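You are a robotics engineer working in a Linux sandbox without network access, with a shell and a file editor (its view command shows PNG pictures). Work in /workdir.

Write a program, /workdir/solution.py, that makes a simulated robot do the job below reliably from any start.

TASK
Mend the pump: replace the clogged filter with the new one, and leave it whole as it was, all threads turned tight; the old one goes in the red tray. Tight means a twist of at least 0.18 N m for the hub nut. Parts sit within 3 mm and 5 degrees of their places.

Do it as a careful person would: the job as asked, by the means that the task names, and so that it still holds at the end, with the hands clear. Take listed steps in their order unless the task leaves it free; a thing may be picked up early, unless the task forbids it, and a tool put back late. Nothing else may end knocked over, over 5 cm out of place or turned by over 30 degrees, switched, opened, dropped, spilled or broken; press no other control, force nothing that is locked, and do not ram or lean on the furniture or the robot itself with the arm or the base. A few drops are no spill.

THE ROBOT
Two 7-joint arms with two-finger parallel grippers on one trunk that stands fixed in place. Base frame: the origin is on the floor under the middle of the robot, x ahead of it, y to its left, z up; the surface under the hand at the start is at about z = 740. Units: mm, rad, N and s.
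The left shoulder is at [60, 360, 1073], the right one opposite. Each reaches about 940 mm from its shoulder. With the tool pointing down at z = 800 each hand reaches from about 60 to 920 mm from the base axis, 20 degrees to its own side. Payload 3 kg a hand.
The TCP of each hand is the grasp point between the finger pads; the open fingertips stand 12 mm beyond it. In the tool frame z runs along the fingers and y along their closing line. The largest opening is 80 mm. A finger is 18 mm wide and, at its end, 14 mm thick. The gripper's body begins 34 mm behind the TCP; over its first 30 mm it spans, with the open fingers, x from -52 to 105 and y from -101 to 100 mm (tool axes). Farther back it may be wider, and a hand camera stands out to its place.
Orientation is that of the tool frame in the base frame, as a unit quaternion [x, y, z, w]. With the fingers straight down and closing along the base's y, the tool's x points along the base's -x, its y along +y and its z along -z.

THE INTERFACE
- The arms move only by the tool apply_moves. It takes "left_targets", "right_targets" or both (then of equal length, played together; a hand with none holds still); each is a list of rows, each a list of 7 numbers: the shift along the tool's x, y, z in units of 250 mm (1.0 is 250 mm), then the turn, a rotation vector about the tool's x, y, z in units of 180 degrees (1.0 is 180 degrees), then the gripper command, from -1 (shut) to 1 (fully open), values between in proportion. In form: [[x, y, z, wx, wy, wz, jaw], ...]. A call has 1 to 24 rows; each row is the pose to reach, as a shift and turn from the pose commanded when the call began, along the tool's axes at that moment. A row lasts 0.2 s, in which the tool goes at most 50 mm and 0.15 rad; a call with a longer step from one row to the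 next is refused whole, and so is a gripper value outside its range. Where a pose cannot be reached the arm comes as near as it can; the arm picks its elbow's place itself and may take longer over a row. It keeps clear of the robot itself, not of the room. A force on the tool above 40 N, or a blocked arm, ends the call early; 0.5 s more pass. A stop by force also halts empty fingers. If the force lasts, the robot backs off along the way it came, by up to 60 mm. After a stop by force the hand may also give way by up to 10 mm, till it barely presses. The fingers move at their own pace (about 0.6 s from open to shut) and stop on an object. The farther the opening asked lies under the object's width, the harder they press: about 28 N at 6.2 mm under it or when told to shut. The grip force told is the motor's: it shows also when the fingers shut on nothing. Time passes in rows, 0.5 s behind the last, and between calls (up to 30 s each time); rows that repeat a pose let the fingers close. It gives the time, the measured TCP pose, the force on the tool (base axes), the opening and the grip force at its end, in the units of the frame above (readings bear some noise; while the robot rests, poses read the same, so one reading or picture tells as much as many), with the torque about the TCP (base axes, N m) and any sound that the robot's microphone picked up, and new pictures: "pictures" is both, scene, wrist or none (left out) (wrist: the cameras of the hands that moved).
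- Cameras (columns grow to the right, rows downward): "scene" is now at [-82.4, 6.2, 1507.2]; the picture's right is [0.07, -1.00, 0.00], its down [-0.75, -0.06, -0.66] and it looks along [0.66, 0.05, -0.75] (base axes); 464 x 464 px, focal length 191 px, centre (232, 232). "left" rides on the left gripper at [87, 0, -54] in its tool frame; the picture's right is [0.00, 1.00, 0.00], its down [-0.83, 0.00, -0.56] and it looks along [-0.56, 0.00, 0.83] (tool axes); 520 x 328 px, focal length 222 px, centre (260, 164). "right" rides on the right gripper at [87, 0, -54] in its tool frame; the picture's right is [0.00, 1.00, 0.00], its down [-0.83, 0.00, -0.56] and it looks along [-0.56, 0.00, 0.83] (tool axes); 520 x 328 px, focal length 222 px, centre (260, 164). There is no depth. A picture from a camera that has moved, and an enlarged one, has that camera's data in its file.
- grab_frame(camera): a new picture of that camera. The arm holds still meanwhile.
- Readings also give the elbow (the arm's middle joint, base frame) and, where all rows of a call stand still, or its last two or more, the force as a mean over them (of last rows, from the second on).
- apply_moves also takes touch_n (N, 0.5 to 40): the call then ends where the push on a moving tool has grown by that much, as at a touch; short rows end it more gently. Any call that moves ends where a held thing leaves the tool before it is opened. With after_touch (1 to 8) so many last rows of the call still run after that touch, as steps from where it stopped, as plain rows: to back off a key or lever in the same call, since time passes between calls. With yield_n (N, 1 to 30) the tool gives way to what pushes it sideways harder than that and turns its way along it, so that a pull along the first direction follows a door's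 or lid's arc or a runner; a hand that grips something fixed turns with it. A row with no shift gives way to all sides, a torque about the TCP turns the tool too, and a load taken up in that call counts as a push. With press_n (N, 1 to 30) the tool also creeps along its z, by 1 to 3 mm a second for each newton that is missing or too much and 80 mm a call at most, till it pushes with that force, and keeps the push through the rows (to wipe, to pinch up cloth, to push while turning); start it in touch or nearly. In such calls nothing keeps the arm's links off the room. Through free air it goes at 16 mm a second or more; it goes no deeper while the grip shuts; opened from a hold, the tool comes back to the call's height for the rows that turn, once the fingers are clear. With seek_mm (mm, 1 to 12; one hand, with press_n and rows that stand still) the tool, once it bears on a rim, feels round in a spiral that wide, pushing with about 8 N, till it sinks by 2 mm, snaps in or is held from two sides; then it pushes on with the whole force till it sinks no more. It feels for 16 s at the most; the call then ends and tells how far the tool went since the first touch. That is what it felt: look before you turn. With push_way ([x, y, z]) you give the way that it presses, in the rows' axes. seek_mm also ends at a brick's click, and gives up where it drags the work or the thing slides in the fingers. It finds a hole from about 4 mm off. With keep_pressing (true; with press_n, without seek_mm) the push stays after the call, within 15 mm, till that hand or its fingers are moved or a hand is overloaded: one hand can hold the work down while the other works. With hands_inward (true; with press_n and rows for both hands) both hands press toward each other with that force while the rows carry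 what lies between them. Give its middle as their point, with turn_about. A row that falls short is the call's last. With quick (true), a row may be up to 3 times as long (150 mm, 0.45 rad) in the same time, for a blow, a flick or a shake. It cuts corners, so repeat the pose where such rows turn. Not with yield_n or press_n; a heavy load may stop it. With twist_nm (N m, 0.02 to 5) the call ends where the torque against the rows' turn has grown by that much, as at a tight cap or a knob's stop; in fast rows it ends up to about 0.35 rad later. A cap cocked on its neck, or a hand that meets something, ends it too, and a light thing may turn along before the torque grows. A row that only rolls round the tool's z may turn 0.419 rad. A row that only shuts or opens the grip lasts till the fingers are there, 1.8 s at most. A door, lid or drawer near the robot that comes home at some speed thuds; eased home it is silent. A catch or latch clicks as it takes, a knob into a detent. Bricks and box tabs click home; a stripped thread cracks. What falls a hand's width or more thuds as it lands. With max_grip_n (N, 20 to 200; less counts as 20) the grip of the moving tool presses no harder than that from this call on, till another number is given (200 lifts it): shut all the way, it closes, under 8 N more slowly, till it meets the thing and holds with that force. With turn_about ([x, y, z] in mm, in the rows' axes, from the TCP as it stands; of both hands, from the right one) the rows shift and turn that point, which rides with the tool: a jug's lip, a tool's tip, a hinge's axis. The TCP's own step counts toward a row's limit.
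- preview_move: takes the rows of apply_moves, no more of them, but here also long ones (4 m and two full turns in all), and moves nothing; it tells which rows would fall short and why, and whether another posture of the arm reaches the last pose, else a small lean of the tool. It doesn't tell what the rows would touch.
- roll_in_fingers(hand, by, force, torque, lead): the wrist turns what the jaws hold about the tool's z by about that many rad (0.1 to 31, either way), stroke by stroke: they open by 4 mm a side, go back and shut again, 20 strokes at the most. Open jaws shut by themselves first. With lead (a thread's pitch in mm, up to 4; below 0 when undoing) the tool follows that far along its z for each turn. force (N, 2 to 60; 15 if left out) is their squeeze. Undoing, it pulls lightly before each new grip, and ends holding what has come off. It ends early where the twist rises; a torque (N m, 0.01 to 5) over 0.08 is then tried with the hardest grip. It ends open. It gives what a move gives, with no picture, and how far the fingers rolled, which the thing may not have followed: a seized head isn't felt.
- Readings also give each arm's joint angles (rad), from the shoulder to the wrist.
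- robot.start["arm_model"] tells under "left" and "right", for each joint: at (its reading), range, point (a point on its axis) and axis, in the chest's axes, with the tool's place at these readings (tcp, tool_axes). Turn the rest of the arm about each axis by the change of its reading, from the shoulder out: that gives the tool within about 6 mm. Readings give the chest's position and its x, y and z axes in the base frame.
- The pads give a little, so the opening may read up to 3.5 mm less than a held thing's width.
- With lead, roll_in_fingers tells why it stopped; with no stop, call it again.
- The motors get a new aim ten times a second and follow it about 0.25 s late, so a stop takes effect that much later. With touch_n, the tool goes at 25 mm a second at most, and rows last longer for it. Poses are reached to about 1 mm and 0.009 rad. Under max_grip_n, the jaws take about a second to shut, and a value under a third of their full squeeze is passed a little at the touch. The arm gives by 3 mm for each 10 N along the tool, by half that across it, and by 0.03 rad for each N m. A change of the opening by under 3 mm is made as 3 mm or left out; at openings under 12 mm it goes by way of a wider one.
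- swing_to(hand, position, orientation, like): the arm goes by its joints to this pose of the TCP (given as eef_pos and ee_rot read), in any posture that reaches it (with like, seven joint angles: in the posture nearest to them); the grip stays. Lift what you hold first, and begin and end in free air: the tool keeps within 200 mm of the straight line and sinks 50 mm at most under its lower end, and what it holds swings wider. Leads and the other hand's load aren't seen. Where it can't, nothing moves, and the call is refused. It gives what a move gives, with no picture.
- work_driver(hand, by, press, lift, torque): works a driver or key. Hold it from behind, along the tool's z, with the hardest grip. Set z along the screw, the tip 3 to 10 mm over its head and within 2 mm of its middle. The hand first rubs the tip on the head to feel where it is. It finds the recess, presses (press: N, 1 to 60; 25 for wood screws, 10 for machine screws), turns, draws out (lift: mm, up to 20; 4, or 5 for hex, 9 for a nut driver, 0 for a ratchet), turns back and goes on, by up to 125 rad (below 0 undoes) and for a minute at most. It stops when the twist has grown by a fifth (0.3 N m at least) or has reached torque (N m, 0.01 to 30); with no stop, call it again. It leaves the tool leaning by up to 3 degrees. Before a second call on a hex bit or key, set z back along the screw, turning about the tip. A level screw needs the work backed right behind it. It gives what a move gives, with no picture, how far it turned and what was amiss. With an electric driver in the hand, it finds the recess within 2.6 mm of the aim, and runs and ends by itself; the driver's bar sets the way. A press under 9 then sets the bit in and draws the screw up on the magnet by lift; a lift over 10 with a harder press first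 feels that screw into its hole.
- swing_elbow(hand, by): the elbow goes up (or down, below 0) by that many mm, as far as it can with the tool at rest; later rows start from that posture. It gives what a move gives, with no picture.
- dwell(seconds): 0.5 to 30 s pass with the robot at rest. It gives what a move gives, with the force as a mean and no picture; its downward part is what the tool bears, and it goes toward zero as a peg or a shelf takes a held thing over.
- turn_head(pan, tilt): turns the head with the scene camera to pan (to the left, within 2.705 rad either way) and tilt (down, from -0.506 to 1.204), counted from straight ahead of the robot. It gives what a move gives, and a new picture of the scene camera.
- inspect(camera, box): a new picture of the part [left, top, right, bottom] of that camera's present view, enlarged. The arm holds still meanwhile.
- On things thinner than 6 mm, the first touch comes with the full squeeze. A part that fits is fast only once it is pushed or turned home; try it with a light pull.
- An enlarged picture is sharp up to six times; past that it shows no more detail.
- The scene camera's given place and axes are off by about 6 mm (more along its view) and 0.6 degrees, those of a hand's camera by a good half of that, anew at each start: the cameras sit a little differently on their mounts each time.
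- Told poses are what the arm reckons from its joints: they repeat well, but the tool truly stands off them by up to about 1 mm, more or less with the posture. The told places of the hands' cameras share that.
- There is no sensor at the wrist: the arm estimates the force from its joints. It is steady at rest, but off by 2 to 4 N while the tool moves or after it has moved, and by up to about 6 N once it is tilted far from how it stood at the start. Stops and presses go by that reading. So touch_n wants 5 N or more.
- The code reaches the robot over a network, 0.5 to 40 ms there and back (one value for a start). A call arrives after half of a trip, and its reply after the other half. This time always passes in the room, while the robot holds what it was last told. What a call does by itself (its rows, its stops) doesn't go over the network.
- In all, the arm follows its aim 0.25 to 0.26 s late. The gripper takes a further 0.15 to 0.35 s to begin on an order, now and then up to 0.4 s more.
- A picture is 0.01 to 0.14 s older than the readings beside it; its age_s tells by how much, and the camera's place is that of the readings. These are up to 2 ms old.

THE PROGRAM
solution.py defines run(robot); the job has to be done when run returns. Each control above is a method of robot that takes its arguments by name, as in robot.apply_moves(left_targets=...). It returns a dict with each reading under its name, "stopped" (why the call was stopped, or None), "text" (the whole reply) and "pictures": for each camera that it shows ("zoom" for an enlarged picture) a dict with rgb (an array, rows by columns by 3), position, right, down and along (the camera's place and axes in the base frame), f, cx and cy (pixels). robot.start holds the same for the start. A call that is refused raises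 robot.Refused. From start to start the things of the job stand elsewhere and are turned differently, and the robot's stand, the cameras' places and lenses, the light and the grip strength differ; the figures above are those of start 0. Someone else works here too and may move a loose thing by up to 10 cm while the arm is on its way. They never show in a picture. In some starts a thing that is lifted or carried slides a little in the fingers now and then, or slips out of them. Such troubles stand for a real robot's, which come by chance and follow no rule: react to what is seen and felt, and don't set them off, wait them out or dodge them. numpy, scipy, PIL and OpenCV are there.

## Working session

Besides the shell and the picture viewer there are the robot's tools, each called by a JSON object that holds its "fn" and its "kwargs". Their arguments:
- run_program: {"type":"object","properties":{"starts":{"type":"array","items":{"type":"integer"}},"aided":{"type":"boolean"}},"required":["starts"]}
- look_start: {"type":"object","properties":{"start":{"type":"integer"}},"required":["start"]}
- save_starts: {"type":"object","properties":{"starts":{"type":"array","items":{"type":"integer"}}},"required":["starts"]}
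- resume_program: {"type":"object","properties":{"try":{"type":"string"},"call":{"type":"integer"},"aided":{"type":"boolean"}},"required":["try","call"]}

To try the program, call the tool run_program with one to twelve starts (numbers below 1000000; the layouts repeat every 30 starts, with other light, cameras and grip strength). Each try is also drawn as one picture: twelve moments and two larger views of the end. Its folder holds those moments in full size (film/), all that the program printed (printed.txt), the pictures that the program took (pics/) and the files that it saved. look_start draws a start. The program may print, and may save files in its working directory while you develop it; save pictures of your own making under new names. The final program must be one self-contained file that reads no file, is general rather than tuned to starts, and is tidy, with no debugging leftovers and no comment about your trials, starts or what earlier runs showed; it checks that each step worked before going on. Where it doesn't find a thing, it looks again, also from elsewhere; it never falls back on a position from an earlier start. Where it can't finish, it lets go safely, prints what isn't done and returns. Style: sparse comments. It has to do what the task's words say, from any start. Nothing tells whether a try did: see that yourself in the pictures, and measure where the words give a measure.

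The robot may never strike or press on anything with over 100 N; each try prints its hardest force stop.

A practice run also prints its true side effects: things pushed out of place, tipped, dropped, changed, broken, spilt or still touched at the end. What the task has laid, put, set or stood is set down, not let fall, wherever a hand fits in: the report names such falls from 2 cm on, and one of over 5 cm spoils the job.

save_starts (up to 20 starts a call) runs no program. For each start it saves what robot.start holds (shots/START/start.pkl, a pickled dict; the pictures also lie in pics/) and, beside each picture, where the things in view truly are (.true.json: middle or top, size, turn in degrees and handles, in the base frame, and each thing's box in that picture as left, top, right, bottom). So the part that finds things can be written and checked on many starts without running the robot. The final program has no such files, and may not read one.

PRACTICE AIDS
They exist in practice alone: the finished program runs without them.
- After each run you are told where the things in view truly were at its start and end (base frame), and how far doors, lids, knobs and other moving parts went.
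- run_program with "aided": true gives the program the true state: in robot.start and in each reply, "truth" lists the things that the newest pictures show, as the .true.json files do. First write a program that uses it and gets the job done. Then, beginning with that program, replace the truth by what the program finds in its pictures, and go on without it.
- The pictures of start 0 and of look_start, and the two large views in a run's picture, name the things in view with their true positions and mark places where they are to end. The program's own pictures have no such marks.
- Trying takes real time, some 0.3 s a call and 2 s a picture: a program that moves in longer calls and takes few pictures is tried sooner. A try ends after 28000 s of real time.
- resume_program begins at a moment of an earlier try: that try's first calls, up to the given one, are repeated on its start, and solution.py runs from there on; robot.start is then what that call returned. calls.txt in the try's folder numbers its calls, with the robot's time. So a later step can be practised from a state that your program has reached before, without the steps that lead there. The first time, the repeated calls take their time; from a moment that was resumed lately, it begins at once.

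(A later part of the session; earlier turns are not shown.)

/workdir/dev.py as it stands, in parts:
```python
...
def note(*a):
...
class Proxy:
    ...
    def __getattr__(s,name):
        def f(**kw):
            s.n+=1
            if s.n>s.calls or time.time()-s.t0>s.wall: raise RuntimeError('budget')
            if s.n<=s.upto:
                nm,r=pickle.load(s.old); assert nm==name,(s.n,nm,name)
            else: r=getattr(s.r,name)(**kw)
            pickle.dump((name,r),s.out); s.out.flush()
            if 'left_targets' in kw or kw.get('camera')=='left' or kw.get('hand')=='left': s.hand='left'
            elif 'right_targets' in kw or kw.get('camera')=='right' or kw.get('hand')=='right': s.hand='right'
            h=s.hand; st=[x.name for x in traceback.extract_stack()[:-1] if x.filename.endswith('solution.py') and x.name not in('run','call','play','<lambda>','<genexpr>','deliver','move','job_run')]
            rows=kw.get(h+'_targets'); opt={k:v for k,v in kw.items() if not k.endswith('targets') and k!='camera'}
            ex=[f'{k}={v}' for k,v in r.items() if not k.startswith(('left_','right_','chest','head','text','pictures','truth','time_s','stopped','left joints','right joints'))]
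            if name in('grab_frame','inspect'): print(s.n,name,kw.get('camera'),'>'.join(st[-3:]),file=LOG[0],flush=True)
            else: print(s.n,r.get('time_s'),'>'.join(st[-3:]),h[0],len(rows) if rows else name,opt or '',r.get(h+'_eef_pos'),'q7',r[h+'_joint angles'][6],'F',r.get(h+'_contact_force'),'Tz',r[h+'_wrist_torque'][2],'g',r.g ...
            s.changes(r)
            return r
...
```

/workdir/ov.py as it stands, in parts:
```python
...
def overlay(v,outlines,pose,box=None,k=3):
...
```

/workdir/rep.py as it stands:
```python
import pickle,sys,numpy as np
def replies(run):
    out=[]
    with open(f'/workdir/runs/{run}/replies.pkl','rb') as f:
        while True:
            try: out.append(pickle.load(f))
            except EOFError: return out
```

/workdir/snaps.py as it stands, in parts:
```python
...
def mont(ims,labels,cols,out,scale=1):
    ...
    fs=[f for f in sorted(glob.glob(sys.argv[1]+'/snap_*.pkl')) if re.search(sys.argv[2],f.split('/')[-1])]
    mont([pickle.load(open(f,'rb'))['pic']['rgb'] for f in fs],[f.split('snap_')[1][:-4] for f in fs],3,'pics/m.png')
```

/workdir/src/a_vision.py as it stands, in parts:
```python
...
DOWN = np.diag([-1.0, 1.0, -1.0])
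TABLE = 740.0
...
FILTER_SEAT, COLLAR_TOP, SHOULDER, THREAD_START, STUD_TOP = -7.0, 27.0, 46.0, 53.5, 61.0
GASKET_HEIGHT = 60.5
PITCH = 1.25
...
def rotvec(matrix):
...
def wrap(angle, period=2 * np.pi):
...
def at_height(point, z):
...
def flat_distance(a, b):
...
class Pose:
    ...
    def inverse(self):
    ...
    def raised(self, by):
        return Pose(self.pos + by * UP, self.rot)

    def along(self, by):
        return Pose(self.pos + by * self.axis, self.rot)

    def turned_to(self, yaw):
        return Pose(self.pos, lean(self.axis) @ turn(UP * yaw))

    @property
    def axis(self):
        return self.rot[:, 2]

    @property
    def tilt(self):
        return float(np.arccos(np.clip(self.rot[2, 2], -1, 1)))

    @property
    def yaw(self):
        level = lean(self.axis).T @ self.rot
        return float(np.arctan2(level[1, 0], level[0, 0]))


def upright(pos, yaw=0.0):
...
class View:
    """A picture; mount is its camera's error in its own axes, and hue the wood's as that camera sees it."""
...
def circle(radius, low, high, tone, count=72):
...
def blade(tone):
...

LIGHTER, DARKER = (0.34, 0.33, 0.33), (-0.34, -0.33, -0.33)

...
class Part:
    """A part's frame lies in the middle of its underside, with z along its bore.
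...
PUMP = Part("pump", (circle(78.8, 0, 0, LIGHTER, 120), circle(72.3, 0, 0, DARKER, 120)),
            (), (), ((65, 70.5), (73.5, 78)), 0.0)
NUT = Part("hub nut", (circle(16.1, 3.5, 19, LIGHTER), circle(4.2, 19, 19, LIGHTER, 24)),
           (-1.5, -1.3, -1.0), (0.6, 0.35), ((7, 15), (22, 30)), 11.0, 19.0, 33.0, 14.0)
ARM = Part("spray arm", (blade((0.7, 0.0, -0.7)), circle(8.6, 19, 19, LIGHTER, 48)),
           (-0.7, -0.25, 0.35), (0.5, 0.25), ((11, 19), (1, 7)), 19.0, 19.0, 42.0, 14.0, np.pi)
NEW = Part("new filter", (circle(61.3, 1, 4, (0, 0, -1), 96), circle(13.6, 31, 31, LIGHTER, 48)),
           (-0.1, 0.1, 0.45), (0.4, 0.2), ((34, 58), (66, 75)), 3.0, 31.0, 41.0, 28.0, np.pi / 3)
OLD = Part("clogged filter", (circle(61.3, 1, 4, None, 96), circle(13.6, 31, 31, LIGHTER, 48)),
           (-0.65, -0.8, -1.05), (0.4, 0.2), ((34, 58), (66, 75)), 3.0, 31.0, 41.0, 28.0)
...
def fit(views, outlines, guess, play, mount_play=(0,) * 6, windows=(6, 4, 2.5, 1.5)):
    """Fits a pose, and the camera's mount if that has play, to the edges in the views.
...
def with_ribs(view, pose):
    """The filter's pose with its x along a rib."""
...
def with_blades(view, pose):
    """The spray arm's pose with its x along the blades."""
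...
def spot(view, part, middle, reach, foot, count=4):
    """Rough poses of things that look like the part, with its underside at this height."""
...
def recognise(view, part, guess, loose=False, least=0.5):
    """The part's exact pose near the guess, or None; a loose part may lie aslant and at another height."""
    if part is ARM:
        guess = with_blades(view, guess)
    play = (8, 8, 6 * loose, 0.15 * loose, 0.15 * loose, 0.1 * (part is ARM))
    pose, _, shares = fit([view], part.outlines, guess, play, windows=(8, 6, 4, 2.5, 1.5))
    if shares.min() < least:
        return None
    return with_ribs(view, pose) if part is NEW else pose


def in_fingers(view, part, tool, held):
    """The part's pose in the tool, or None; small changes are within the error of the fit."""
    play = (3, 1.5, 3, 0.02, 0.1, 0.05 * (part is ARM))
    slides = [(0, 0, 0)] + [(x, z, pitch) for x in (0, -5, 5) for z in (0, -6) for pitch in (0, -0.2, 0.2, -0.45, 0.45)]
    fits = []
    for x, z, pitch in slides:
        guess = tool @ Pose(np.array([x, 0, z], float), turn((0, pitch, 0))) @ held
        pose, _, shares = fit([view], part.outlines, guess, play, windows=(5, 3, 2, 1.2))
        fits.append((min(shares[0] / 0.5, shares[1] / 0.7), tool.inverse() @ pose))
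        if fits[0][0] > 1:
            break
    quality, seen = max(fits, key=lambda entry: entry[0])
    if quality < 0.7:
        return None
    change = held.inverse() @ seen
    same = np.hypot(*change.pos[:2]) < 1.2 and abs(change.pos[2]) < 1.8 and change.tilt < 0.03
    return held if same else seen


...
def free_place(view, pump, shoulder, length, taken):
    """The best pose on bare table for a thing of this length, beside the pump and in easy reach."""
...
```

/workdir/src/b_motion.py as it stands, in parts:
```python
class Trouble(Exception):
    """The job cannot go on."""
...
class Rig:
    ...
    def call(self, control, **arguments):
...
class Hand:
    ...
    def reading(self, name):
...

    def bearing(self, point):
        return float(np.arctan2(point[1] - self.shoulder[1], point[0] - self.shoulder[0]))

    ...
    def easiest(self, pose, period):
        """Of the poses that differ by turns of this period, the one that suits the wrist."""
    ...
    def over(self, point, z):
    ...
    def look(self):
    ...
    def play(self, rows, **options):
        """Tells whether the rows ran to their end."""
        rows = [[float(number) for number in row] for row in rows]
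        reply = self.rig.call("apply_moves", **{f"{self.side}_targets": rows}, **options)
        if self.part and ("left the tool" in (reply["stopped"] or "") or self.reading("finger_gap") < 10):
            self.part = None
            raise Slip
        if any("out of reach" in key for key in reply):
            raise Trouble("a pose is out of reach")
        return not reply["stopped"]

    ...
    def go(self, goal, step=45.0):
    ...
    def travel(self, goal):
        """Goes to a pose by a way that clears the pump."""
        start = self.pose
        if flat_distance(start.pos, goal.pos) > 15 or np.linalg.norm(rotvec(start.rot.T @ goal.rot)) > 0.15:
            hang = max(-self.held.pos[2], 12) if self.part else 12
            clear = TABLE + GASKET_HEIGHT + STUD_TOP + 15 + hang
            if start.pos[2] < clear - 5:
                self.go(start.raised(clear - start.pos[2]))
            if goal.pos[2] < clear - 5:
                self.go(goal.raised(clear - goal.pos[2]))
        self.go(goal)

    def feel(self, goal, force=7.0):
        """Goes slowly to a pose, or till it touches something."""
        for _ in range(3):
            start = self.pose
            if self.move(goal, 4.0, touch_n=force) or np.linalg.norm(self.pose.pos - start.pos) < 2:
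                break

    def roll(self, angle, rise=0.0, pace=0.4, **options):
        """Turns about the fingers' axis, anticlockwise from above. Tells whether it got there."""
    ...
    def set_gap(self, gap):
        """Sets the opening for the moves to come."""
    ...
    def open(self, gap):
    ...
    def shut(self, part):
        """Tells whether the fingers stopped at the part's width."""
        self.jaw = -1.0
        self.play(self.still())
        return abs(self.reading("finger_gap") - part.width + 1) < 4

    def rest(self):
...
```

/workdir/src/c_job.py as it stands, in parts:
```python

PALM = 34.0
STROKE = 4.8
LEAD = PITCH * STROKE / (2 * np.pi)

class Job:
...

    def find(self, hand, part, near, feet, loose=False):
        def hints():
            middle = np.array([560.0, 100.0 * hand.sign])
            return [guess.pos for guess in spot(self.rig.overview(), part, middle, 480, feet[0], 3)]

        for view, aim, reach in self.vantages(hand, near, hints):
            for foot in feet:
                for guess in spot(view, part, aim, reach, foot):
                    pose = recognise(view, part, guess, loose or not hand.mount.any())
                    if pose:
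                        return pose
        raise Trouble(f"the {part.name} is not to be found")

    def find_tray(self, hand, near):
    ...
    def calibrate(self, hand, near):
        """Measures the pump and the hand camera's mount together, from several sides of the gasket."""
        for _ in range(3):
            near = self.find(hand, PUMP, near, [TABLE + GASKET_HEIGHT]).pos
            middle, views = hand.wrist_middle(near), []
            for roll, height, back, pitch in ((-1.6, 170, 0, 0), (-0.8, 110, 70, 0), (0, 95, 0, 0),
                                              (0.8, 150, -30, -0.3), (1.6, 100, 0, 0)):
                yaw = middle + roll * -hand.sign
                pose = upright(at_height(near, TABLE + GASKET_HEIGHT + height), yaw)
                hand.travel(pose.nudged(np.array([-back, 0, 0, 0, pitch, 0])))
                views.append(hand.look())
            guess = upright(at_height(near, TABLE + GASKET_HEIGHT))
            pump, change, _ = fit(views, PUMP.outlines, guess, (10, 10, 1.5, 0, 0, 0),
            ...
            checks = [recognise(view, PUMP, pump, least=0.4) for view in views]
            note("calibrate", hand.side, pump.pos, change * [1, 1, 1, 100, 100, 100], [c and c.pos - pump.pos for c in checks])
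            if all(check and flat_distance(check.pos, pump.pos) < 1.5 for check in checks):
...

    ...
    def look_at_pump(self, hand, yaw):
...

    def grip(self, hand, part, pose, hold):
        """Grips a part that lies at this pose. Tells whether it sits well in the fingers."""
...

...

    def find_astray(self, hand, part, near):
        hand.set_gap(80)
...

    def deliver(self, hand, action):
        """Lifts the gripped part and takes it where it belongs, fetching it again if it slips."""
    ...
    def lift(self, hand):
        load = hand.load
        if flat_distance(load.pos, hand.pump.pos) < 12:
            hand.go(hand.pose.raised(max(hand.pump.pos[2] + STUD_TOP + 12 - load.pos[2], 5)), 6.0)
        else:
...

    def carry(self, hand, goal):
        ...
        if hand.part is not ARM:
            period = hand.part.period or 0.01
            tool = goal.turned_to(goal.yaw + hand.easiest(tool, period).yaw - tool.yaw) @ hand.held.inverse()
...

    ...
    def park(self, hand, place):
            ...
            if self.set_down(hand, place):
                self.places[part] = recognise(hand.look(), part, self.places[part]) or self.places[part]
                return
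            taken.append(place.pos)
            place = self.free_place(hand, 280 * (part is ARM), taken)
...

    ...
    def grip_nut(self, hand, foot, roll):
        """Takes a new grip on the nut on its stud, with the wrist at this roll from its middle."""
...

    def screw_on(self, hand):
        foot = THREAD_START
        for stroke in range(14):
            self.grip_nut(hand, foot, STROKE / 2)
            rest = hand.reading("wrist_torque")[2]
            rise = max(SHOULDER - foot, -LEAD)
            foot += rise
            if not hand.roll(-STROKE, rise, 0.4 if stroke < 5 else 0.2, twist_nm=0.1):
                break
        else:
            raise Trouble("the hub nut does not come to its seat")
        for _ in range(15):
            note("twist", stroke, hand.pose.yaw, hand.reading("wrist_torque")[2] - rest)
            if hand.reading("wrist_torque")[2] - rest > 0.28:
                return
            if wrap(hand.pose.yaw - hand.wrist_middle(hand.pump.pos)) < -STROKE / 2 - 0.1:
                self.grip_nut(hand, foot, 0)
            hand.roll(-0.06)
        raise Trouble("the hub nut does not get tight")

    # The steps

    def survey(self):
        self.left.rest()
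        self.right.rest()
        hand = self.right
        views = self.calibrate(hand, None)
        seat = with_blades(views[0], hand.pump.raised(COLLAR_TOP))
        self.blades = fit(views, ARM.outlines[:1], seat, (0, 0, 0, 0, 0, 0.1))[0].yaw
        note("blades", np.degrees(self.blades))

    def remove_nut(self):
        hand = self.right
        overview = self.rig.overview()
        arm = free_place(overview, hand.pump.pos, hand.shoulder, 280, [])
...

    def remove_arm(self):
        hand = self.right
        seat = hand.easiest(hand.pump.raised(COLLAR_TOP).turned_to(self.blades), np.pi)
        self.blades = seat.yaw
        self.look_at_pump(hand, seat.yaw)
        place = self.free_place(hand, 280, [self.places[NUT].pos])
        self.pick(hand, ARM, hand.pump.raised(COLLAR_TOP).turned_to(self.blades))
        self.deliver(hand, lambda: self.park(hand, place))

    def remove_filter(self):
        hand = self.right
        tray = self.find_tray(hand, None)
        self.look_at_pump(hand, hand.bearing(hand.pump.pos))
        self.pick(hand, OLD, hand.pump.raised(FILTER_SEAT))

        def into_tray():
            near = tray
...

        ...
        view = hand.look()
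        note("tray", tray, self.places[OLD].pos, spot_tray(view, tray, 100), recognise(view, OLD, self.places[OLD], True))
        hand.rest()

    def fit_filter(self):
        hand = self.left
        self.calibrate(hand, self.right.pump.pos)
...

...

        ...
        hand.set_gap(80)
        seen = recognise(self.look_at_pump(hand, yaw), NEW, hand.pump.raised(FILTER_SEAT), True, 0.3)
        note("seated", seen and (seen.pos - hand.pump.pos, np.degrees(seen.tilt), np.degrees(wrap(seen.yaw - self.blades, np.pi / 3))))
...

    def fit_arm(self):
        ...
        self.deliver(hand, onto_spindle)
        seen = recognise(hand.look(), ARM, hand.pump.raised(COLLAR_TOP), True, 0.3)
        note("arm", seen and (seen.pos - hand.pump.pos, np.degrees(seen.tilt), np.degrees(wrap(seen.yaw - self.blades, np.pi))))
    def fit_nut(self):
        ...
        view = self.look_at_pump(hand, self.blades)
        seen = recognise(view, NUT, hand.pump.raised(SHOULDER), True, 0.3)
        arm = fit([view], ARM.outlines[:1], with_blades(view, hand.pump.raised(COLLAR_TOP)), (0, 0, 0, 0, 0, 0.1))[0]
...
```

```bash
cd /workdir; python3 - <<'EOF'
s=open('src/a_vision.py').read()
s=s.replace('GASKET_HEIGHT = 60.5','GASKET_HEIGHT = 61.0')
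s=s.replace('''ARM = Part("spray arm", (blade((0.7, 0.0, -0.7)), circle(8.6, 19, 19, LIGHTER, 48)),''','''ARM = Part("spray arm", (blade(WARMER), circle(8.6, 19, 19, LIGHTER, 48), circle(20.9, 0, 19, WARMER, 48)),''')
s=s.replace('LIGHTER, DARKER = (0.34, 0.33, 0.33), (-0.34, -0.33, -0.33)','LIGHTER, DARKER, WARMER = (0.34, 0.33, 0.33), (-0.34, -0.33, -0.33), (0.7, 0.0, -0.7)')
s=s.replace('if shares.min() < least:','if shares[:2].min() < least:')
s=s.replace('''def in_fingers(''','''def on_spindle(view, part, guess):
    """The pose of a part whose bore is round the spindle, or None."""
    if part is ARM:
        guess = with_blades(view, guess)
    outlines = part.outlines[:1] + part.outlines[2:]
    pose, _, shares = fit([view], outlines, guess, (0.3, 0.3, 6, 0.02, 0.02, 0.1 * (part is ARM)))
    note("spindle", part.name, pose.pos, shares)
    if shares[0] < 0.4:
        return None
    return with_ribs(view, pose) if part is NEW else pose


def in_fingers(''',1)
open('src/a_vision.py','w').write(s)

s=open('src/b_motion.py').read()
s=s.replace('''        if self.part and ("left the tool" in (reply["stopped"] or "") or self.reading("finger_gap") < 10):
''','''        if self.part and ("left the tool" in (reply["stopped"] or "") or self.gap < self.part.width - 9):
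''')
s=s.replace('abs(self.reading("finger_gap") - part.width + 1) < 4','abs(self.gap - part.width + 1) < 4')
s=s.replace('''    @property
    def load(self):''','''    @property
    def gap(self):
        return self.reading("finger_gap")

    @property
    def twist(self):
        return self.reading("wrist_torque")[2]

    @property
    def load(self):''')
s=s.replace('''    def feel(self''','''    def unwind(self):
        """Near the shoulder the first and third joints wind up against each other; this undoes it."""
        joints = self.reading("joint angles")
        if abs(joints[2]) < 0.55 or flat_distance(self.pose.pos, self.shoulder) > 560:
            return
        self.go(self.over(self.pose.pos, max(self.pose.pos[2], 950)))
        like = [-self.sign * self.bearing(self.pose.pos), joints[1] * np.cos(joints[2]), 0, joints[3], 0, joints[5], 0]
        try:
            self.rig.call("swing_to", hand=self.side, position=self.reading("eef_pos"),
                          orientation=self.reading("ee_rot"), like=[float(angle) for angle in like])
        except self.rig.robot.Refused:
            pass
        note("unwind", joints, self.reading("joint angles"))

    def feel(self''')
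open('src/b_motion.py','w').write(s)

s=open('src/c_job.py').read()
s=s.replace('''                    pose = recognise(view, part, guess, loose or not hand.mount.any())
''','''                    pose = self.identify(hand, view, part, guess, loose or not hand.mount.any())
''')
s=s.replace('''    def find(self''','''    def identify(self, hand, view, part, guess, loose):
        if part is not PUMP and hand.at_spindle(guess):
            pose = on_spindle(view, part, upright(at_height(hand.pump.pos, guess.pos[2])))
            if pose:
                return pose
        return recognise(view, part, guess, loose)

    def find(self''',1)
a=s.index('    def grip(self'); b=s.index('    def find_astray')
s=s[:a]+'''    def grip(self, hand, part, pose):
        """Grips a part that lies at this pose. Tells whether it sits well in the fingers."""
        hold = part.hold
        if hand.at_spindle(pose):
            hold = max(hold, hand.pump.pos[2] + STUD_TOP - PALM + 1.5 - pose.pos[2])
        grasp = hand.easiest(pose.along(hold), np.pi if part is ARM else ANY_TURN)
        hand.set_gap(part.width + 22)
        hand.travel(grasp.along(part.height - hold + 18))
        hand.feel(grasp)
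        held = hand.pose.inverse() @ pose
        held.pos[1] = 0
        if np.linalg.norm(hand.pose.pos - grasp.pos) < 3.5 and hand.shut(part):
            hand.held = held if hand.at_spindle(pose) else in_fingers(hand.look(), part, hand.pose, held)
            note("grip", part.name, held.pos, hand.held and (hand.held.pos, np.degrees(rotvec(hand.held.rot))))
            if hand.held and np.linalg.norm(hand.held.pos - held.pos) < 4:
                hand.part = part
                return True
        self.let_go(hand, part)
        return False

    def let_go(self, hand, part):
        hand.open(part.width + 16)
        hand.go(hand.pose.along(45))

    def pick(self, hand, part, pose, loose=False):
        """Takes hold of a part that was last seen at this pose."""
        for _ in range(6):
            hand.set_gap(part.width + 22)
            above = hand.easiest(upright(pose.pos, pose.yaw), np.pi if part is ARM else ANY_TURN)
            if not hand.at_spindle(pose):
                hand.travel(above.raised(hand.clear_height - pose.pos[2]))
                hand.unwind()
            hand.travel(above.raised(part.height + 50))
            seen = self.identify(hand, hand.look(), part, pose, loose)
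            note("pick", part.name, pose.pos, seen and (seen.pos, round(np.degrees(seen.tilt), 1), round(np.degrees(seen.yaw), 1)))
            if seen is None:
                pose, loose = self.find_astray(hand, part, pose.pos), True
                continue
            if part is ARM:
                seen = seen.turned_to(pose.yaw + wrap(seen.yaw - pose.yaw, np.pi))
            if flat_distance(seen.pos, pose.pos) < 10 and self.grip(hand, part, seen):
                return
            pose = seen
        raise Trouble(f"the {part.name} cannot be gripped")

    def pick_off_pump(self, hand, part, foot, yaw):
        self.look_at_pump(hand, hand.easiest(hand.pump.turned_to(yaw), np.pi).yaw)
        seat = hand.pump.raised(foot).turned_to(yaw)
        if not self.grip(hand, part, seat):
            self.look_at_pump(hand, hand.pose.yaw)
            self.pick(hand, part, hand.pump.raised(foot).turned_to(yaw))

'''+s[b:]
s=s.replace('''        load = hand.load
        if flat_distance(load.pos, hand.pump.pos) < 12:
            hand.go(hand.pose.raised(max(hand.pump.pos[2] + STUD_TOP + 12 - load.pos[2], 5)), 6.0)''','''        if hand.at_spindle(hand.load):
            hand.go(hand.pose.raised(max(hand.pump.pos[2] + STUD_TOP + 12 - hand.load.pos[2], 5)), 6.0)''')
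s=s.replace('period = hand.part.period or 0.01','period = hand.part.period or ANY_TURN').replace('PALM = 34.0\n','PALM = 34.0\nANY_TURN = 0.01\n')
a=s.index('    def screw_on('); b=s.index('    # The steps')
s=s[:a]+'''    def screw_on(self, hand):
        """Runs the nut down in long strokes, slowly where its seat is near, and tightens it."""
        foot, unloaded = THREAD_START, []
        for _ in range(16):
            self.grip_nut(hand, foot, STROKE / 2)
            unloaded.append(hand.twist)
            if foot - SHOULDER > LEAD:
                free = hand.roll(-STROKE, -LEAD, twist_nm=0.3)
            else:
                free = all(hand.roll(-STROKE / 2, 0, 0.13, twist_nm=0.2) for _ in range(2))
            foot = max(foot - LEAD, SHOULDER)
            if free:
                unloaded.append(hand.twist)
            elif self.tighten(hand, foot, np.median(unloaded)):
                return
        raise Trouble("the hub nut does not get tight")

    def tighten(self, hand, foot, unloaded):
        """Turns on in small steps till the twist is well over what counts as tight."""
        self.grip_nut(hand, foot, 0.7)
        twists, firm = [0.0], 0
        for step in range(32):
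            hand.roll(-0.04)
            twists.append(hand.twist - unloaded)
            note("twist", step, round(twists[-1], 2), round(unloaded, 2), hand.gap)
            twist = np.mean(twists[-2:])
            firm += twist > 1.4 * TIGHT
            if twist > 2 * TIGHT or firm >= 8:
                return True
            if step >= 15 and not firm:
                break
        return False

'''+s[b:]
s=s.replace('STROKE = 4.8\n','TIGHT = 0.18\nSTROKE = 4.8\n')
a=s.index('    def remove_arm('); b=s.index('        def into_tray')
s=s[:a]+'''    def remove_arm(self):
        hand = self.right
        place = self.free_place(hand, 280, [self.places[NUT].pos])
        self.pick_off_pump(hand, ARM, COLLAR_TOP, self.blades)
        self.deliver(hand, lambda: self.park(hand, place))

    def remove_filter(self):
        hand = self.right
        tray = self.find_tray(hand, None)
        hand.unwind()
        self.pick_off_pump(hand, OLD, FILTER_SEAT, hand.bearing(hand.pump.pos))

'''+s[b:]
s=s.replace('''                self.places[part] = recognise(hand.look(), part, self.places[part]) or self.places[part]
                return
''','''                seen = recognise(hand.look(), part, self.places[part])
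                note("parked", part.name, self.places[part].pos, seen and seen.pos)
                hand.unwind()
                return
''')
s=s.replace('''        hand.rest()

    def fit_filter''','''        hand.rest()
        hand.unwind()

    def fit_filter''')
s=s.replace('''recognise(view, OLD, self.places[OLD], True))''','''(recognise(view, OLD, self.places[OLD], True) or upright((0, 0, 0))).pos)''')
s=s.replace('''        seen = recognise(hand.look(), ARM, hand.pump.raised(COLLAR_TOP), True, 0.3)''','''        seen = on_spindle(hand.look(), ARM, hand.pump.raised(COLLAR_TOP))''')
s=s.replace('''seen = recognise(self.look_at_pump(hand, yaw), NEW, hand.pump.raised(FILTER_SEAT), True, 0.3)''','''seen = on_spindle(self.look_at_pump(hand, yaw), NEW, hand.pump.raised(FILTER_SEAT))''')
s=s.replace('''seen = recognise(view, NUT, hand.pump.raised(SHOULDER), True, 0.3)''','''seen = on_spindle(view, NUT, hand.pump.raised(SHOULDER))''')
s=s.replace('[c and c.pos - pump.pos for c in checks]','[c and round(flat_distance(c.pos, pump.pos), 2) for c in checks]')
open('src/c_job.py','w').write(s)

s=open('src/b_motion.py').read()
s=s.replace('''            hang = max(-self.held.pos[2], 12) if self.part else 12
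            clear = TABLE + GASKET_HEIGHT + STUD_TOP + 15 + hang
''','''            clear = self.clear_height
''')
s=s.replace('''    def bearing(self''','''    @property
    def clear_height(self):
        """From this height on, the fingers and what they hold pass over the pump."""
        return TABLE + GASKET_HEIGHT + STUD_TOP + 15 + max(-self.held.pos[2] if self.part else 0, 12)

    def at_spindle(self, pose):
        return flat_distance(pose.pos, self.pump.pos) < 10

    def bearing(self''')
open('src/b_motion.py','w').write(s)
EOF
sed -i "s/'q7',r\[h+'_joint angles'\]\[6\]/'q3,7',r[h+'_joint angles'][2],r[h+'_joint angles'][6]/" dev.py
python3 build.py; python3 -c "import solution"
```

```text
(no output)
```

{"fn": "run_program", "kwargs": {"starts": [1,2,3,4], "aided": true}}

```text
start 1: the program ran to its end; ended at 201 s after 134 calls; force stops 0; side effects: dwp leaflet is still touched; picture: runs/016_start1/film.png
truly, at the start (base frame, mm): dishwasher pump middle [522.0, -70.0, 801.0], turned -90.0 degrees; new filter middle [543.0, 171.0, 763.0], turned -85.0 degrees; blue spray arm middle [522.0, -51.0, 838.0], turned -90.0 degrees; hub nut middle [522.0, -51.0, 857.0], turned -90.0 degrees; clogged filter middle [522.0, -51.0, 809.0], turned -90.0 degrees; dwp scrap top [536.0, -350.0, 744.0], turned -101.0 degrees; red tray middle [536.0, -350.0, 752.0], turned -101.0 degrees; spare part board middle [492.0, 192.0, 744.0], turned -72.0 degrees; pump leaflet middle [852.0, 8.0, 873.0], turned -73.0 degrees
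truly, at the end (base frame, mm): dishwasher pump middle [522.0, -70.0, 801.0], turned -90.0 degrees; new filter middle [543.0, 171.0, 763.0], turned -85.0 degrees; blue spray arm middle [391.0, -546.0, 750.0], turned 120.0 degrees; hub nut middle [363.0, -263.0, 749.0], turned 123.0 degrees; clogged filter middle [535.0, -353.0, 759.0], turned -126.0 degrees; dwp scrap top [536.0, -350.0, 744.0], turned -101.0 degrees; pump leaflet middle [879.0, 8.0, 873.0], turned -79.0 degrees; red tray middle [536.0, -350.0, 752.0], turned -101.0 degrees; spare part board middle [492.0, 192.0, 744.0], turned -72.0 degrees; blue shorts middle [1178.0, 309.0, 749.0], its own corners (two of the hem, then the upper outer ends) [[1116.0, 491.0, 744.0], [1101.0, 472.0, 753.0], [1023.0, 358.0, 742.0], [1024.0, 368.0, 754.0]], the middle of its top edge [1020.0, 178.0, 757.0], 33% lying open
Stopped: a pose is out of reach. Not done: fit the new filter; put the spray arm back; screw the hub nut on tight; take the hands clear.
calls 134 wall 243

start 2: the program ran to its end; ended at 469 s after 339 calls; force stops 0; side effects: none; picture: runs/016_start2/film.png
truly, at the start (base frame, mm): dishwasher pump middle [490.0, 8.0, 801.0], turned -46.0 degrees; new filter middle [625.0, 332.0, 763.0], turned 61.0 degrees; blue spray arm middle [476.0, 22.0, 838.0], turned -46.0 degrees; hub nut middle [476.0, 22.0, 857.0], turned -46.0 degrees; clogged filter middle [476.0, 22.0, 809.0], turned -46.0 degrees; dwp scrap top [609.0, -337.0, 744.0], turned -110.0 degrees; red tray middle [609.0, -337.0, 752.0], turned -110.0 degrees; spare part board middle [557.0, 307.0, 744.0], turned -77.0 degrees
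truly, at the end (base frame, mm): dishwasher pump middle [489.0, 8.0, 801.0], turned -46.0 degrees; new filter middle [476.0, 21.0, 810.0], turned 14.0 degrees; blue spray arm middle [476.0, 21.0, 838.0], turned -46.0 degrees; hub nut middle [476.0, 21.0, 857.0], turned 59.0 degrees; clogged filter middle [611.0, -337.0, 759.0], turned -87.0 degrees; dwp scrap top [609.0, -337.0, 744.0], turned -110.0 degrees; spare part board middle [557.0, 307.0, 744.0], turned -77.0 degrees; red tray middle [609.0, -337.0, 752.0], turned -110.0 degrees; kitchen scale middle [570.0, 805.0, 889.0], turned 90.0 degrees
truly, parts that move: iron heat dial turns from 0 (shut) to 270 (open) degrees: 0 at the start, 0 to 0 on the way, 0 at the end
The pump is mended.
calls 339 wall 714

start 3: the program ran to its end; ended at 372 s after 250 calls; force stops 1, the hardest at 40 N; side effects: none; picture: runs/016_start3/film.png
truly, at the start (base frame, mm): dishwasher pump middle [590.0, 2.0, 801.0], turned -63.0 degrees; new filter middle [660.0, 274.0, 763.0], turned 97.0 degrees; blue spray arm middle [582.0, 19.0, 838.0], turned -63.0 degrees; hub nut middle [582.0, 19.0, 857.0], turned -63.0 degrees; clogged filter middle [582.0, 19.0, 809.0], turned -63.0 degrees; dwp scrap top [590.0, -305.0, 744.0], turned -85.0 degrees; spare part board middle [616.0, 297.0, 744.0], turned -88.0 degrees; red tray middle [590.0, -305.0, 752.0], turned -85.0 degrees
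truly, at the end (base frame, mm): dishwasher pump middle [590.0, 1.0, 801.0], turned -63.0 degrees; new filter middle [581.0, 18.0, 810.0], turned 56.0 degrees; blue spray arm middle [581.0, 18.0, 838.0], turned -63.0 degrees; hub nut middle [581.0, 18.0, 857.0], turned 142.0 degrees; clogged filter middle [592.0, -304.0, 759.0], turned -90.0 degrees; dwp scrap top [590.0, -305.0, 744.0], turned -85.0 degrees; red tray middle [590.0, -305.0, 752.0], turned -85.0 degrees; spare part board middle [616.0, 297.0, 744.0], turned -88.0 degrees
The pump is mended.
calls 250 wall 514

start 4: the program ran to its end; ended at 49 s after 40 calls; force stops 0; side effects: none; picture: runs/016_start4/film.png
truly, at the start (base frame, mm): dishwasher pump middle [629.0, 62.0, 801.0], turned -74.0 degrees; new filter middle [700.0, 411.0, 763.0], turned 6.0 degrees; blue spray arm middle [623.0, 80.0, 838.0], turned -74.0 degrees; hub nut middle [623.0, 80.0, 857.0], turned -74.0 degrees; clogged filter middle [623.0, 80.0, 809.0], turned -74.0 degrees; dwp scrap top [556.0, -210.0, 744.0], turned -79.0 degrees; red tray middle [556.0, -210.0, 752.0], turned -79.0 degrees; spare part board middle [630.0, 408.0, 744.0], turned -108.0 degrees
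truly, at the end (base frame, mm): dishwasher pump middle [629.0, 62.0, 801.0], turned -74.0 degrees; new filter middle [700.0, 411.0, 763.0], turned 6.0 degrees; blue spray arm middle [623.0, 80.0, 838.0], turned -74.0 degrees; hub nut middle [623.0, 80.0, 857.0], turned -74.0 degrees; clogged filter middle [623.0, 80.0, 809.0], turned -74.0 degrees; dwp scrap top [556.0, -210.0, 744.0], turned -79.0 degrees; pump leaflet middle [896.0, 102.0, 873.0], turned -95.0 degrees; spare part board middle [630.0, 408.0, 744.0], turned -108.0 degrees; red tray middle [556.0, -210.0, 752.0], turned -79.0 degrees
truly, parts that move: iron heat dial turns from 0 (shut) to 270 (open) degrees: 0 at the start, 0 to 0 on the way, 0 at the end
Stopped: the pump cannot be measured. Not done: find the pump; take the hub nut off; take the spray arm off; put the clogged filter in the red tray; fit the new filter; put the spray arm back; screw the hub nut on tight; take the hands clear.
calls 40 wall 42
```

```bash
cd /workdir; echo 1; tail -14 runs/016_start1/log.txt | cut -c1-330; grep 'TRUE.*L\[' runs/016_start1/log.txt | cut -c1-200 | tail -4; echo 4; grep '#' runs/016_start4/log.txt | cut -c1-200; echo 2;  grep '#' runs/016_start2/log.txt | grep -v 'twist\|# pump' | cut -c1-170;  grep '# twist' runs/016_start2/log.txt | awk '{printf "%s:%s ",$3,$4}'
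```

```text
1
123 grab_frame left fit_filter>calibrate>look
124 187.7 calibrate>travel>go l 7  [526.9, -52.6, 896.3] q3,7 0.358 -0.719 F [-1.3, 2.5, 2.6] Tz 0.12 g 79.9 
125 grab_frame left fit_filter>calibrate>look
126 190.0 calibrate>travel>go l 9  [505.6, -73.3, 951.1] q3,7 0.679 -1.698 F [-1.6, 1.6, -0.2] Tz -0.01 g 79.9 
127 grab_frame left fit_filter>calibrate>look
128 192.3 calibrate>travel>go l 9  [527.5, -51.9, 901.1] q3,7 0.63 -2.203 F [-1.4, 1.8, 1.1] Tz 0.21 g 79.9 
129 grab_frame left fit_filter>calibrate>look
  # calibrate left [524.34 -51.35 800.64] [-0.   -2.82  0.35  0.77 -0.35  0.1 ] [0.25, 0.22, 0.07, 0.07, 0.03]
130 inspect scene aims>hints>overview
131 197.4 vantages>travel>go l 21  [501.1, 179.1, 959.9] q3,7 0.33 -0.012 F [0.4, -0.4, -1.2] Tz 0.01 g 79.9 
132 198.2 vantages>travel>go l 1  [502.2, 178.9, 960.0] q3,7 0.33 -0.016 F [0.7, -0.2, -0.7] Tz 0.03 g 79.9 
133 grab_frame left find>vantages>look
134 200.9 vantages>travel>go l 11  [839.7, 176.0, 961.2] q3,7 0.138 0.007 F [-2.2, 2.3, 4.2] Tz 0.28 g 79.9  left hand out of reach, approached as far as the arm can=row 8 (row 8: the arm is stretched; short by 21.0 mm and 0.0 rad)
  TRUE L[879,8,873] y-79 t0 f740
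  TRUE P[522,-70,801] y-90 t0 f740 F[543,171,763] y-85 t0 f748 A[522,-51,838] y-90 t0 f828 N[522,-51,857] y-90 t0 f847 O[522,-51,809] y-90 t0 f794 T[536,-350,752] y-101 t0 f740 B[492,192,744] y-72 t0 
  TRUE L[879,8,873] y-79 t0 f740
4
  # calibrate right [624.66  79.79 801.27] [-2.23 -3.31 -3.18  0.58 -0.26  0.37] [0.21, 0.24, 1.59, 3.24, 2.35]
  # calibrate right [627.36  80.78 801.22] [-3.16 -1.44 -1.41  0.36  0.06  1.84] [0.27, 0.97, 4.64, 9.96, 7.9]
  # calibrate right [628.7   81.06 800.48] [-3.03 -0.7   0.19  0.4  -0.07  2.39] [0.35, 0.97, 6.74, None, None]
2
  # calibrate right [476.15  21.71 802.48] [-0.53 -0.96 -2.82  0.38  0.09 -0.29] [0.11, 0.04, 0.04, 0.18, 0.14]
  # blades 134.0343039745809
  # pull 5 0.0 [0.7, 2.3, -6.1]
  # pull 6 0.0 [-0.3, 2.9, -4.9]
  # pull 7 1.7999999999999545 [1.1, 3.0, -1.1]
  # pull 8 2.3999999999999773 [0.5, 4.0, -1.8]
  # load [ -0.  -0. -14.] [0. 0. 0.] True
  # parked hub nut [ 336.57 -206.61  741.7 ] [ 337.26 -206.56  741.7 ]
  # unwind [-0.318, 0.124, 0.661, 2.93, -0.567, 0.138, 0.098] [0.499, -0.536, 0.01, 2.943, 0.005, 0.738, 0.0]
  # grip spray arm [  0.43   0.   -14.22] (array([  0.43,   0.  , -14.22]), array([-0.17, -0.2 , -0.17]))
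  # load [  0.43   0.   -14.22] [-0.17 -0.2  -0.17] True
  # parked spray arm [ 377.1  -570.6   741.58] [ 377.19 -571.44  741.59]
  # grip clogged filter [  0.13   0.   -35.32] (array([  0.13,   0.  , -35.32]), array([ -0.11,   0.04, -17.22]))
  # load [  0.13   0.   -35.32] [ -0.11   0.04 -17.22] True
  # tray [ 611. -337.  740.] [ 610.92 -337.16  745.68] [ 612. -336.  740.] [ 610.59 -337.54  745.41]
  # calibrate left [475.5   22.34 800.73] [ 0.72  0.8  -4.3  -0.76  0.56 -0.14] [0.06, 0.06, 0.14, 0.03, 0.07]
  # pick new filter [623.83 332.75 748.55] (array([624.09, 332.94, 747.81]), np.float64(0.1), np.float64(0.5))
  # grip new filter [ -0.39   0.   -27.69] (array([ -0.39,   0.  , -27.69]), array([ 0.08,  0.08, 20.54]))
  # load [ -0.39   0.   -27.69] [ 0.08  0.08 20.54] True
  # threaded [476.26  22.58 824.71]
  # pushed [475.89  22.02 802.61]
  # pressed [ 0.75  0.28 36.27]
  # spindle new filter [475.62  22.27 793.82] [0.9]
  # seated (array([ 0.11, -0.13, -6.91]), np.float64(0.2890477364565854), np.float64(0.46569602541908894))
  # pick spray arm [ 377.1  -570.6   741.58] None
  # pick spray arm [ 409.83 -485.63  742.37] (array([ 409.91, -486.  ,  741.84]), np.float64(0.5), np.float64(121.1))
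  # grip spray arm [ -0.6    0.   -13.86] (array([  0.68,  -0.39, -14.48]), array([  -0.18,   -0.2 , -179.97]))
  # load [  0.68  -0.39 -14.48] [  -0.18   -0.2  -179.97] True
  # threaded [475.77  21.61 840.82]
  # arm missing -0.16034195482291125
  # spindle spray arm [475.67  21.53 828.58] [1.   0.38]
  # arm (array([-0.  ,  0.01, 26.1 ]), np.float64(0.06353329166231149), np.float64(-0.07412610752287477))
  # pick hub nut [ 336.57 -206.61  741.7 ] (array([ 336.84, -206.42,  741.7 ]), np.float64(0.1), np.float64(46.1))
  # grip hub nut [ -0.16   0.   -14.4 ] (array([ -0.16,   0.  , -14.4 ]), array([ 0.12, -0.3 , -0.11]))
  # load [ -0.16   0.   -14.4 ] [ 0.12 -0.3  -0.11] True
  # threaded [475.71  20.96 856.1 ]
  # nut missing 0.12025594514682325
  # spindle hub nut [476.06  21.05 848.27] [0.78]
  # nut [ 0.07  0.05 45.79] -0.16737444420299713
0:0.07 1:0.09 2:0.07 3:0.11 4:0.15 5:-0.02 6:-0.01 7:0.08 8:-0.09 9:0.03 10:0.03 11:0.07 12:0.15 13:-0.05 14:0.05 15:0.09 0:0.02 1:-0.02 2:0.16 3:0.15 4:0.16 5:0.15 6:0.08 7:0.11 8:0.3 9:0.2 10:0.22 11:0.15 12:0.15 13:0.08 14:0.26 15:0.14 0:0.18 1:0.13 2:0.12 3:0.02 4:0.01 5:0.03 6:0.01 7:-0.03 8:0.0 9:0.09 10:0.0 11:0.06 12:0.2 13:-0.04 14:0.04 15:-0.03 0:0.04 1:0.1 2:0.24 3:0.18 4:0.12 5:0.15 6:0.28 7:0.28 8:0.28 9:0.34 10:0.39 
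```

View /workdir/runs/016_start1/film.png

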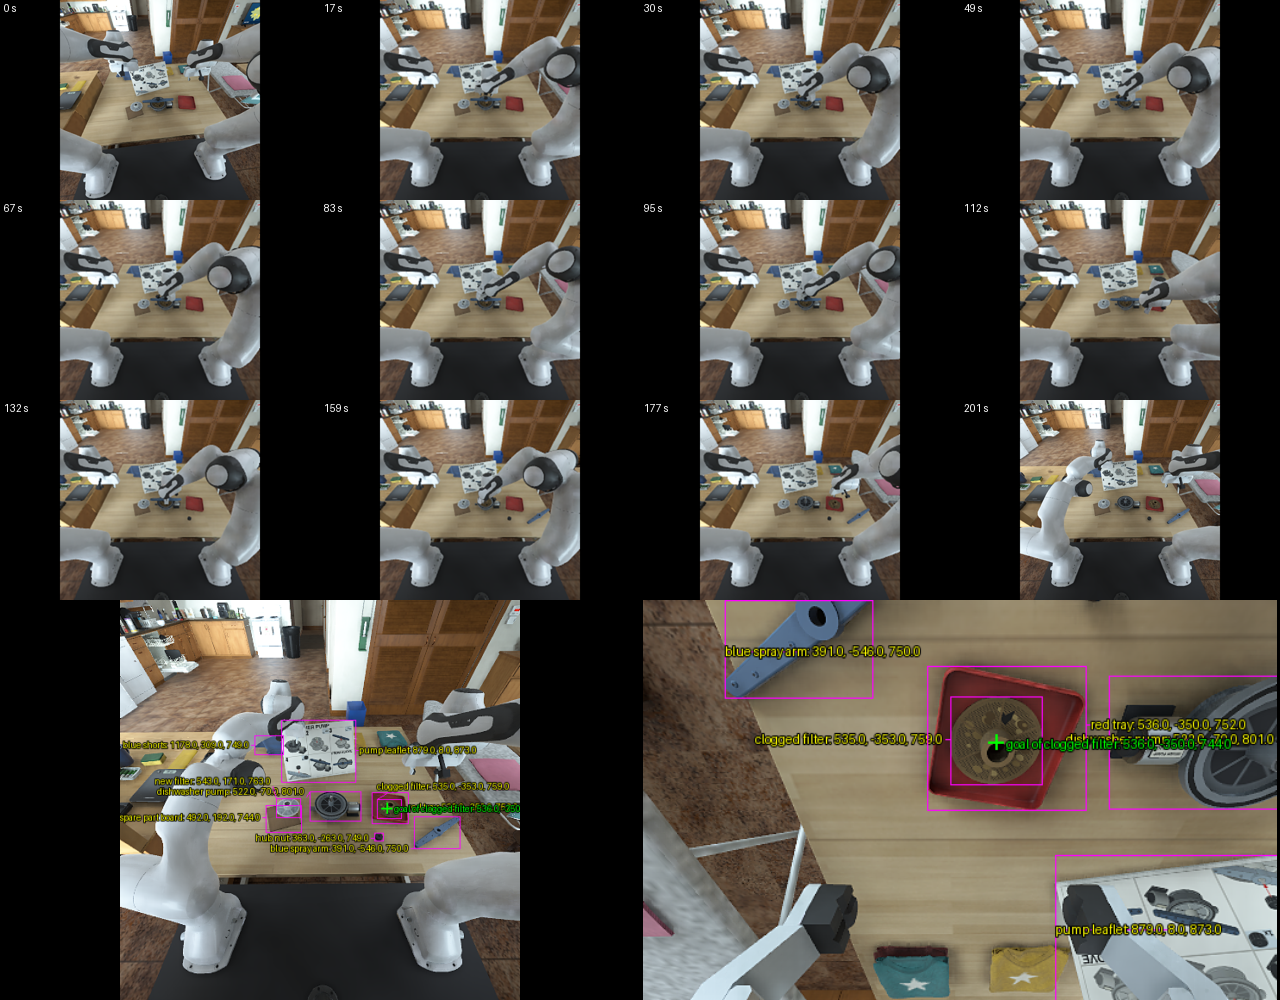

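```bash
cd /workdir; cat >> rep.py <<'EOF'
sys.path.insert(0,'/workdir/src')
import a_vision
a_vision.note=lambda *a: None
from a_vision import *
from ov import overlay
from snaps import mont
np.set_printoptions(precision=2,suppress=True,linewidth=170)
def pic(R,i): return list(R[i][1]['pictures'].values())[0]
def view(R,i,m=np.zeros(6)):
    cam=list(R[i][1]['pictures'])[0]; cam='scene' if cam=='zoom' else cam
    return View(pic(R,i),np.array(m,float)*[1,1,1,.01,.01,.01],View(R[0][1]['pictures'][cam]).hue)
def tool(R,i,h): r=R[i][1]; return Pose(np.array(r[h+'_eef_pos'],float),Rotation.from_quat(r[h+'_ee_rot']).as_matrix()@DOWN)
EOF
head -20 runs/016_start4/log.txt | cut -c1-200; python3 - <<'EOF'
from rep import *
R=replies('016_start1'); v=view(R,133,[0,-2.82,.35,.77,-.35,.1]); ims=[]
for g in spot(v,NEW,np.array([543,171.]),130,748):
    p,_,sh=fit([v],NEW.outlines,g,(8,8,6,.15,.15,0),windows=(8,6,4,2.5,1.5)); print(g.pos,p.pos,p.tilt,sh); ims.append(overlay(v,NEW.outlines,p,None,1))
ims=ims[:1] or [v.rgb.astype('u1')]
print([g.pos for g in spot(view(R,130),NEW,np.array([560,100.]),480,748)]); ims.append(pic(R,130)['rgb'])
R=replies('016_start4')
idx=[i for i,(n,r) in enumerate(R) if n=='grab_frame'][:6]; print(idx)
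for i in idx:
    v=view(R,i,[-2.23,-3.31,-3.18,.58,-.26,.37]); ims.append(overlay(v,PUMP.outlines,upright((624.66,79.79,801.27)),None,1))
mont(ims,['']*9,3,'pics/m.png')
EOF
```

```text
  TRUE P[629,62,801] y-74 t0 f740 F[700,411,763] y6 t0 f748 A[623,80,838] y-74 t0 f828 N[623,80,857] y-74 t0 f847 O[623,80,809] y-74 t0 f794 T[556,-210,752] y-79 t0 f740 B[630,408,744] y-108 t0 f740
1 1.8 rest>travel>go l 5  [479.7, 400.2, 1040.3] q3,7 -0.082 -0.07 F [0.0, -0.7, -0.3] Tz 0.06 g 80.2 
2 3.9 rest>travel>go r 8  [480.5, -400.5, 1039.7] q3,7 -0.143 -0.051 F [1.1, 2.3, -0.8] Tz -0.07 g 80.2 
3 5.0 aims>hints>overview r turn_head {'pan': 0.0, 'tilt': 0.85} [480.3, -399.9, 1039.7] q3,7 -0.141 -0.049 F [0.7, 1.9, -1.1] Tz -0.1 g 80.2 
4 inspect scene aims>hints>overview
5 8.3 vantages>travel>go r 12  [603.0, 70.7, 960.4] q3,7 0.223 0.082 F [-0.7, 0.9, -0.4] Tz 0.01 g 80.2 
  TRUE L[896,102,873] y-95 t0 f740
6 grab_frame right find>vantages>look
7 10.3 calibrate>travel>go r 7  [626.4, 85.1, 971.2] q3,7 0.099 0.761 F [-0.6, 1.8, -0.7] Tz -0.04 g 80.2 
8 grab_frame right survey>calibrate>look
9 12.2 calibrate>travel>go r 7  [574.7, 38.0, 911.1] q3,7 0.234 0.014 F [-0.6, 0.9, -0.6] Tz 0.03 g 80.2 
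10 grab_frame right survey>calibrate>look
11 14.2 calibrate>travel>go r 7  [627.1, 85.4, 895.6] q3,7 0.347 -0.719 F [-0.8, 1.6, -0.5] Tz -0.14 g 80.2 
12 grab_frame right survey>calibrate>look
13 16.5 calibrate>travel>go r 9  [606.8, 107.2, 951.4] q3,7 0.649 -1.592 F [0.8, 1.2, 0.8] Tz 0.01 g 80.2 
14 grab_frame right survey>calibrate>look
15 18.9 calibrate>travel>go r 9  [627.2, 85.9, 900.8] q3,7 0.62 -2.206 F [-0.4, 1.8, -0.6] Tz 0.01 g 80.2 
16 grab_frame right survey>calibrate>look
  # calibrate right [624.66  79.79 801.27] [-2.23 -3.31 -3.18  0.58 -0.26  0.37] [0.21, 0.24, 1.59, 3.24, 2.35]
17 23.4 vantages>travel>go r 19  [627.3, 85.5, 900.2] q3,7 0.192 0.086 F [-0.1, 0.8, -0.5] Tz -0.15 g 80.2 
[545. 169. 748.] [542.97 171.75 750.72] 0.012797429731905013 [1.   0.46]
[array([534., 166., 748.]), array([984., 168., 748.]), array([ 734., -160.,  748.]), array([842.,  -8., 748.])]
[6, 8, 10, 12, 14, 16]
```

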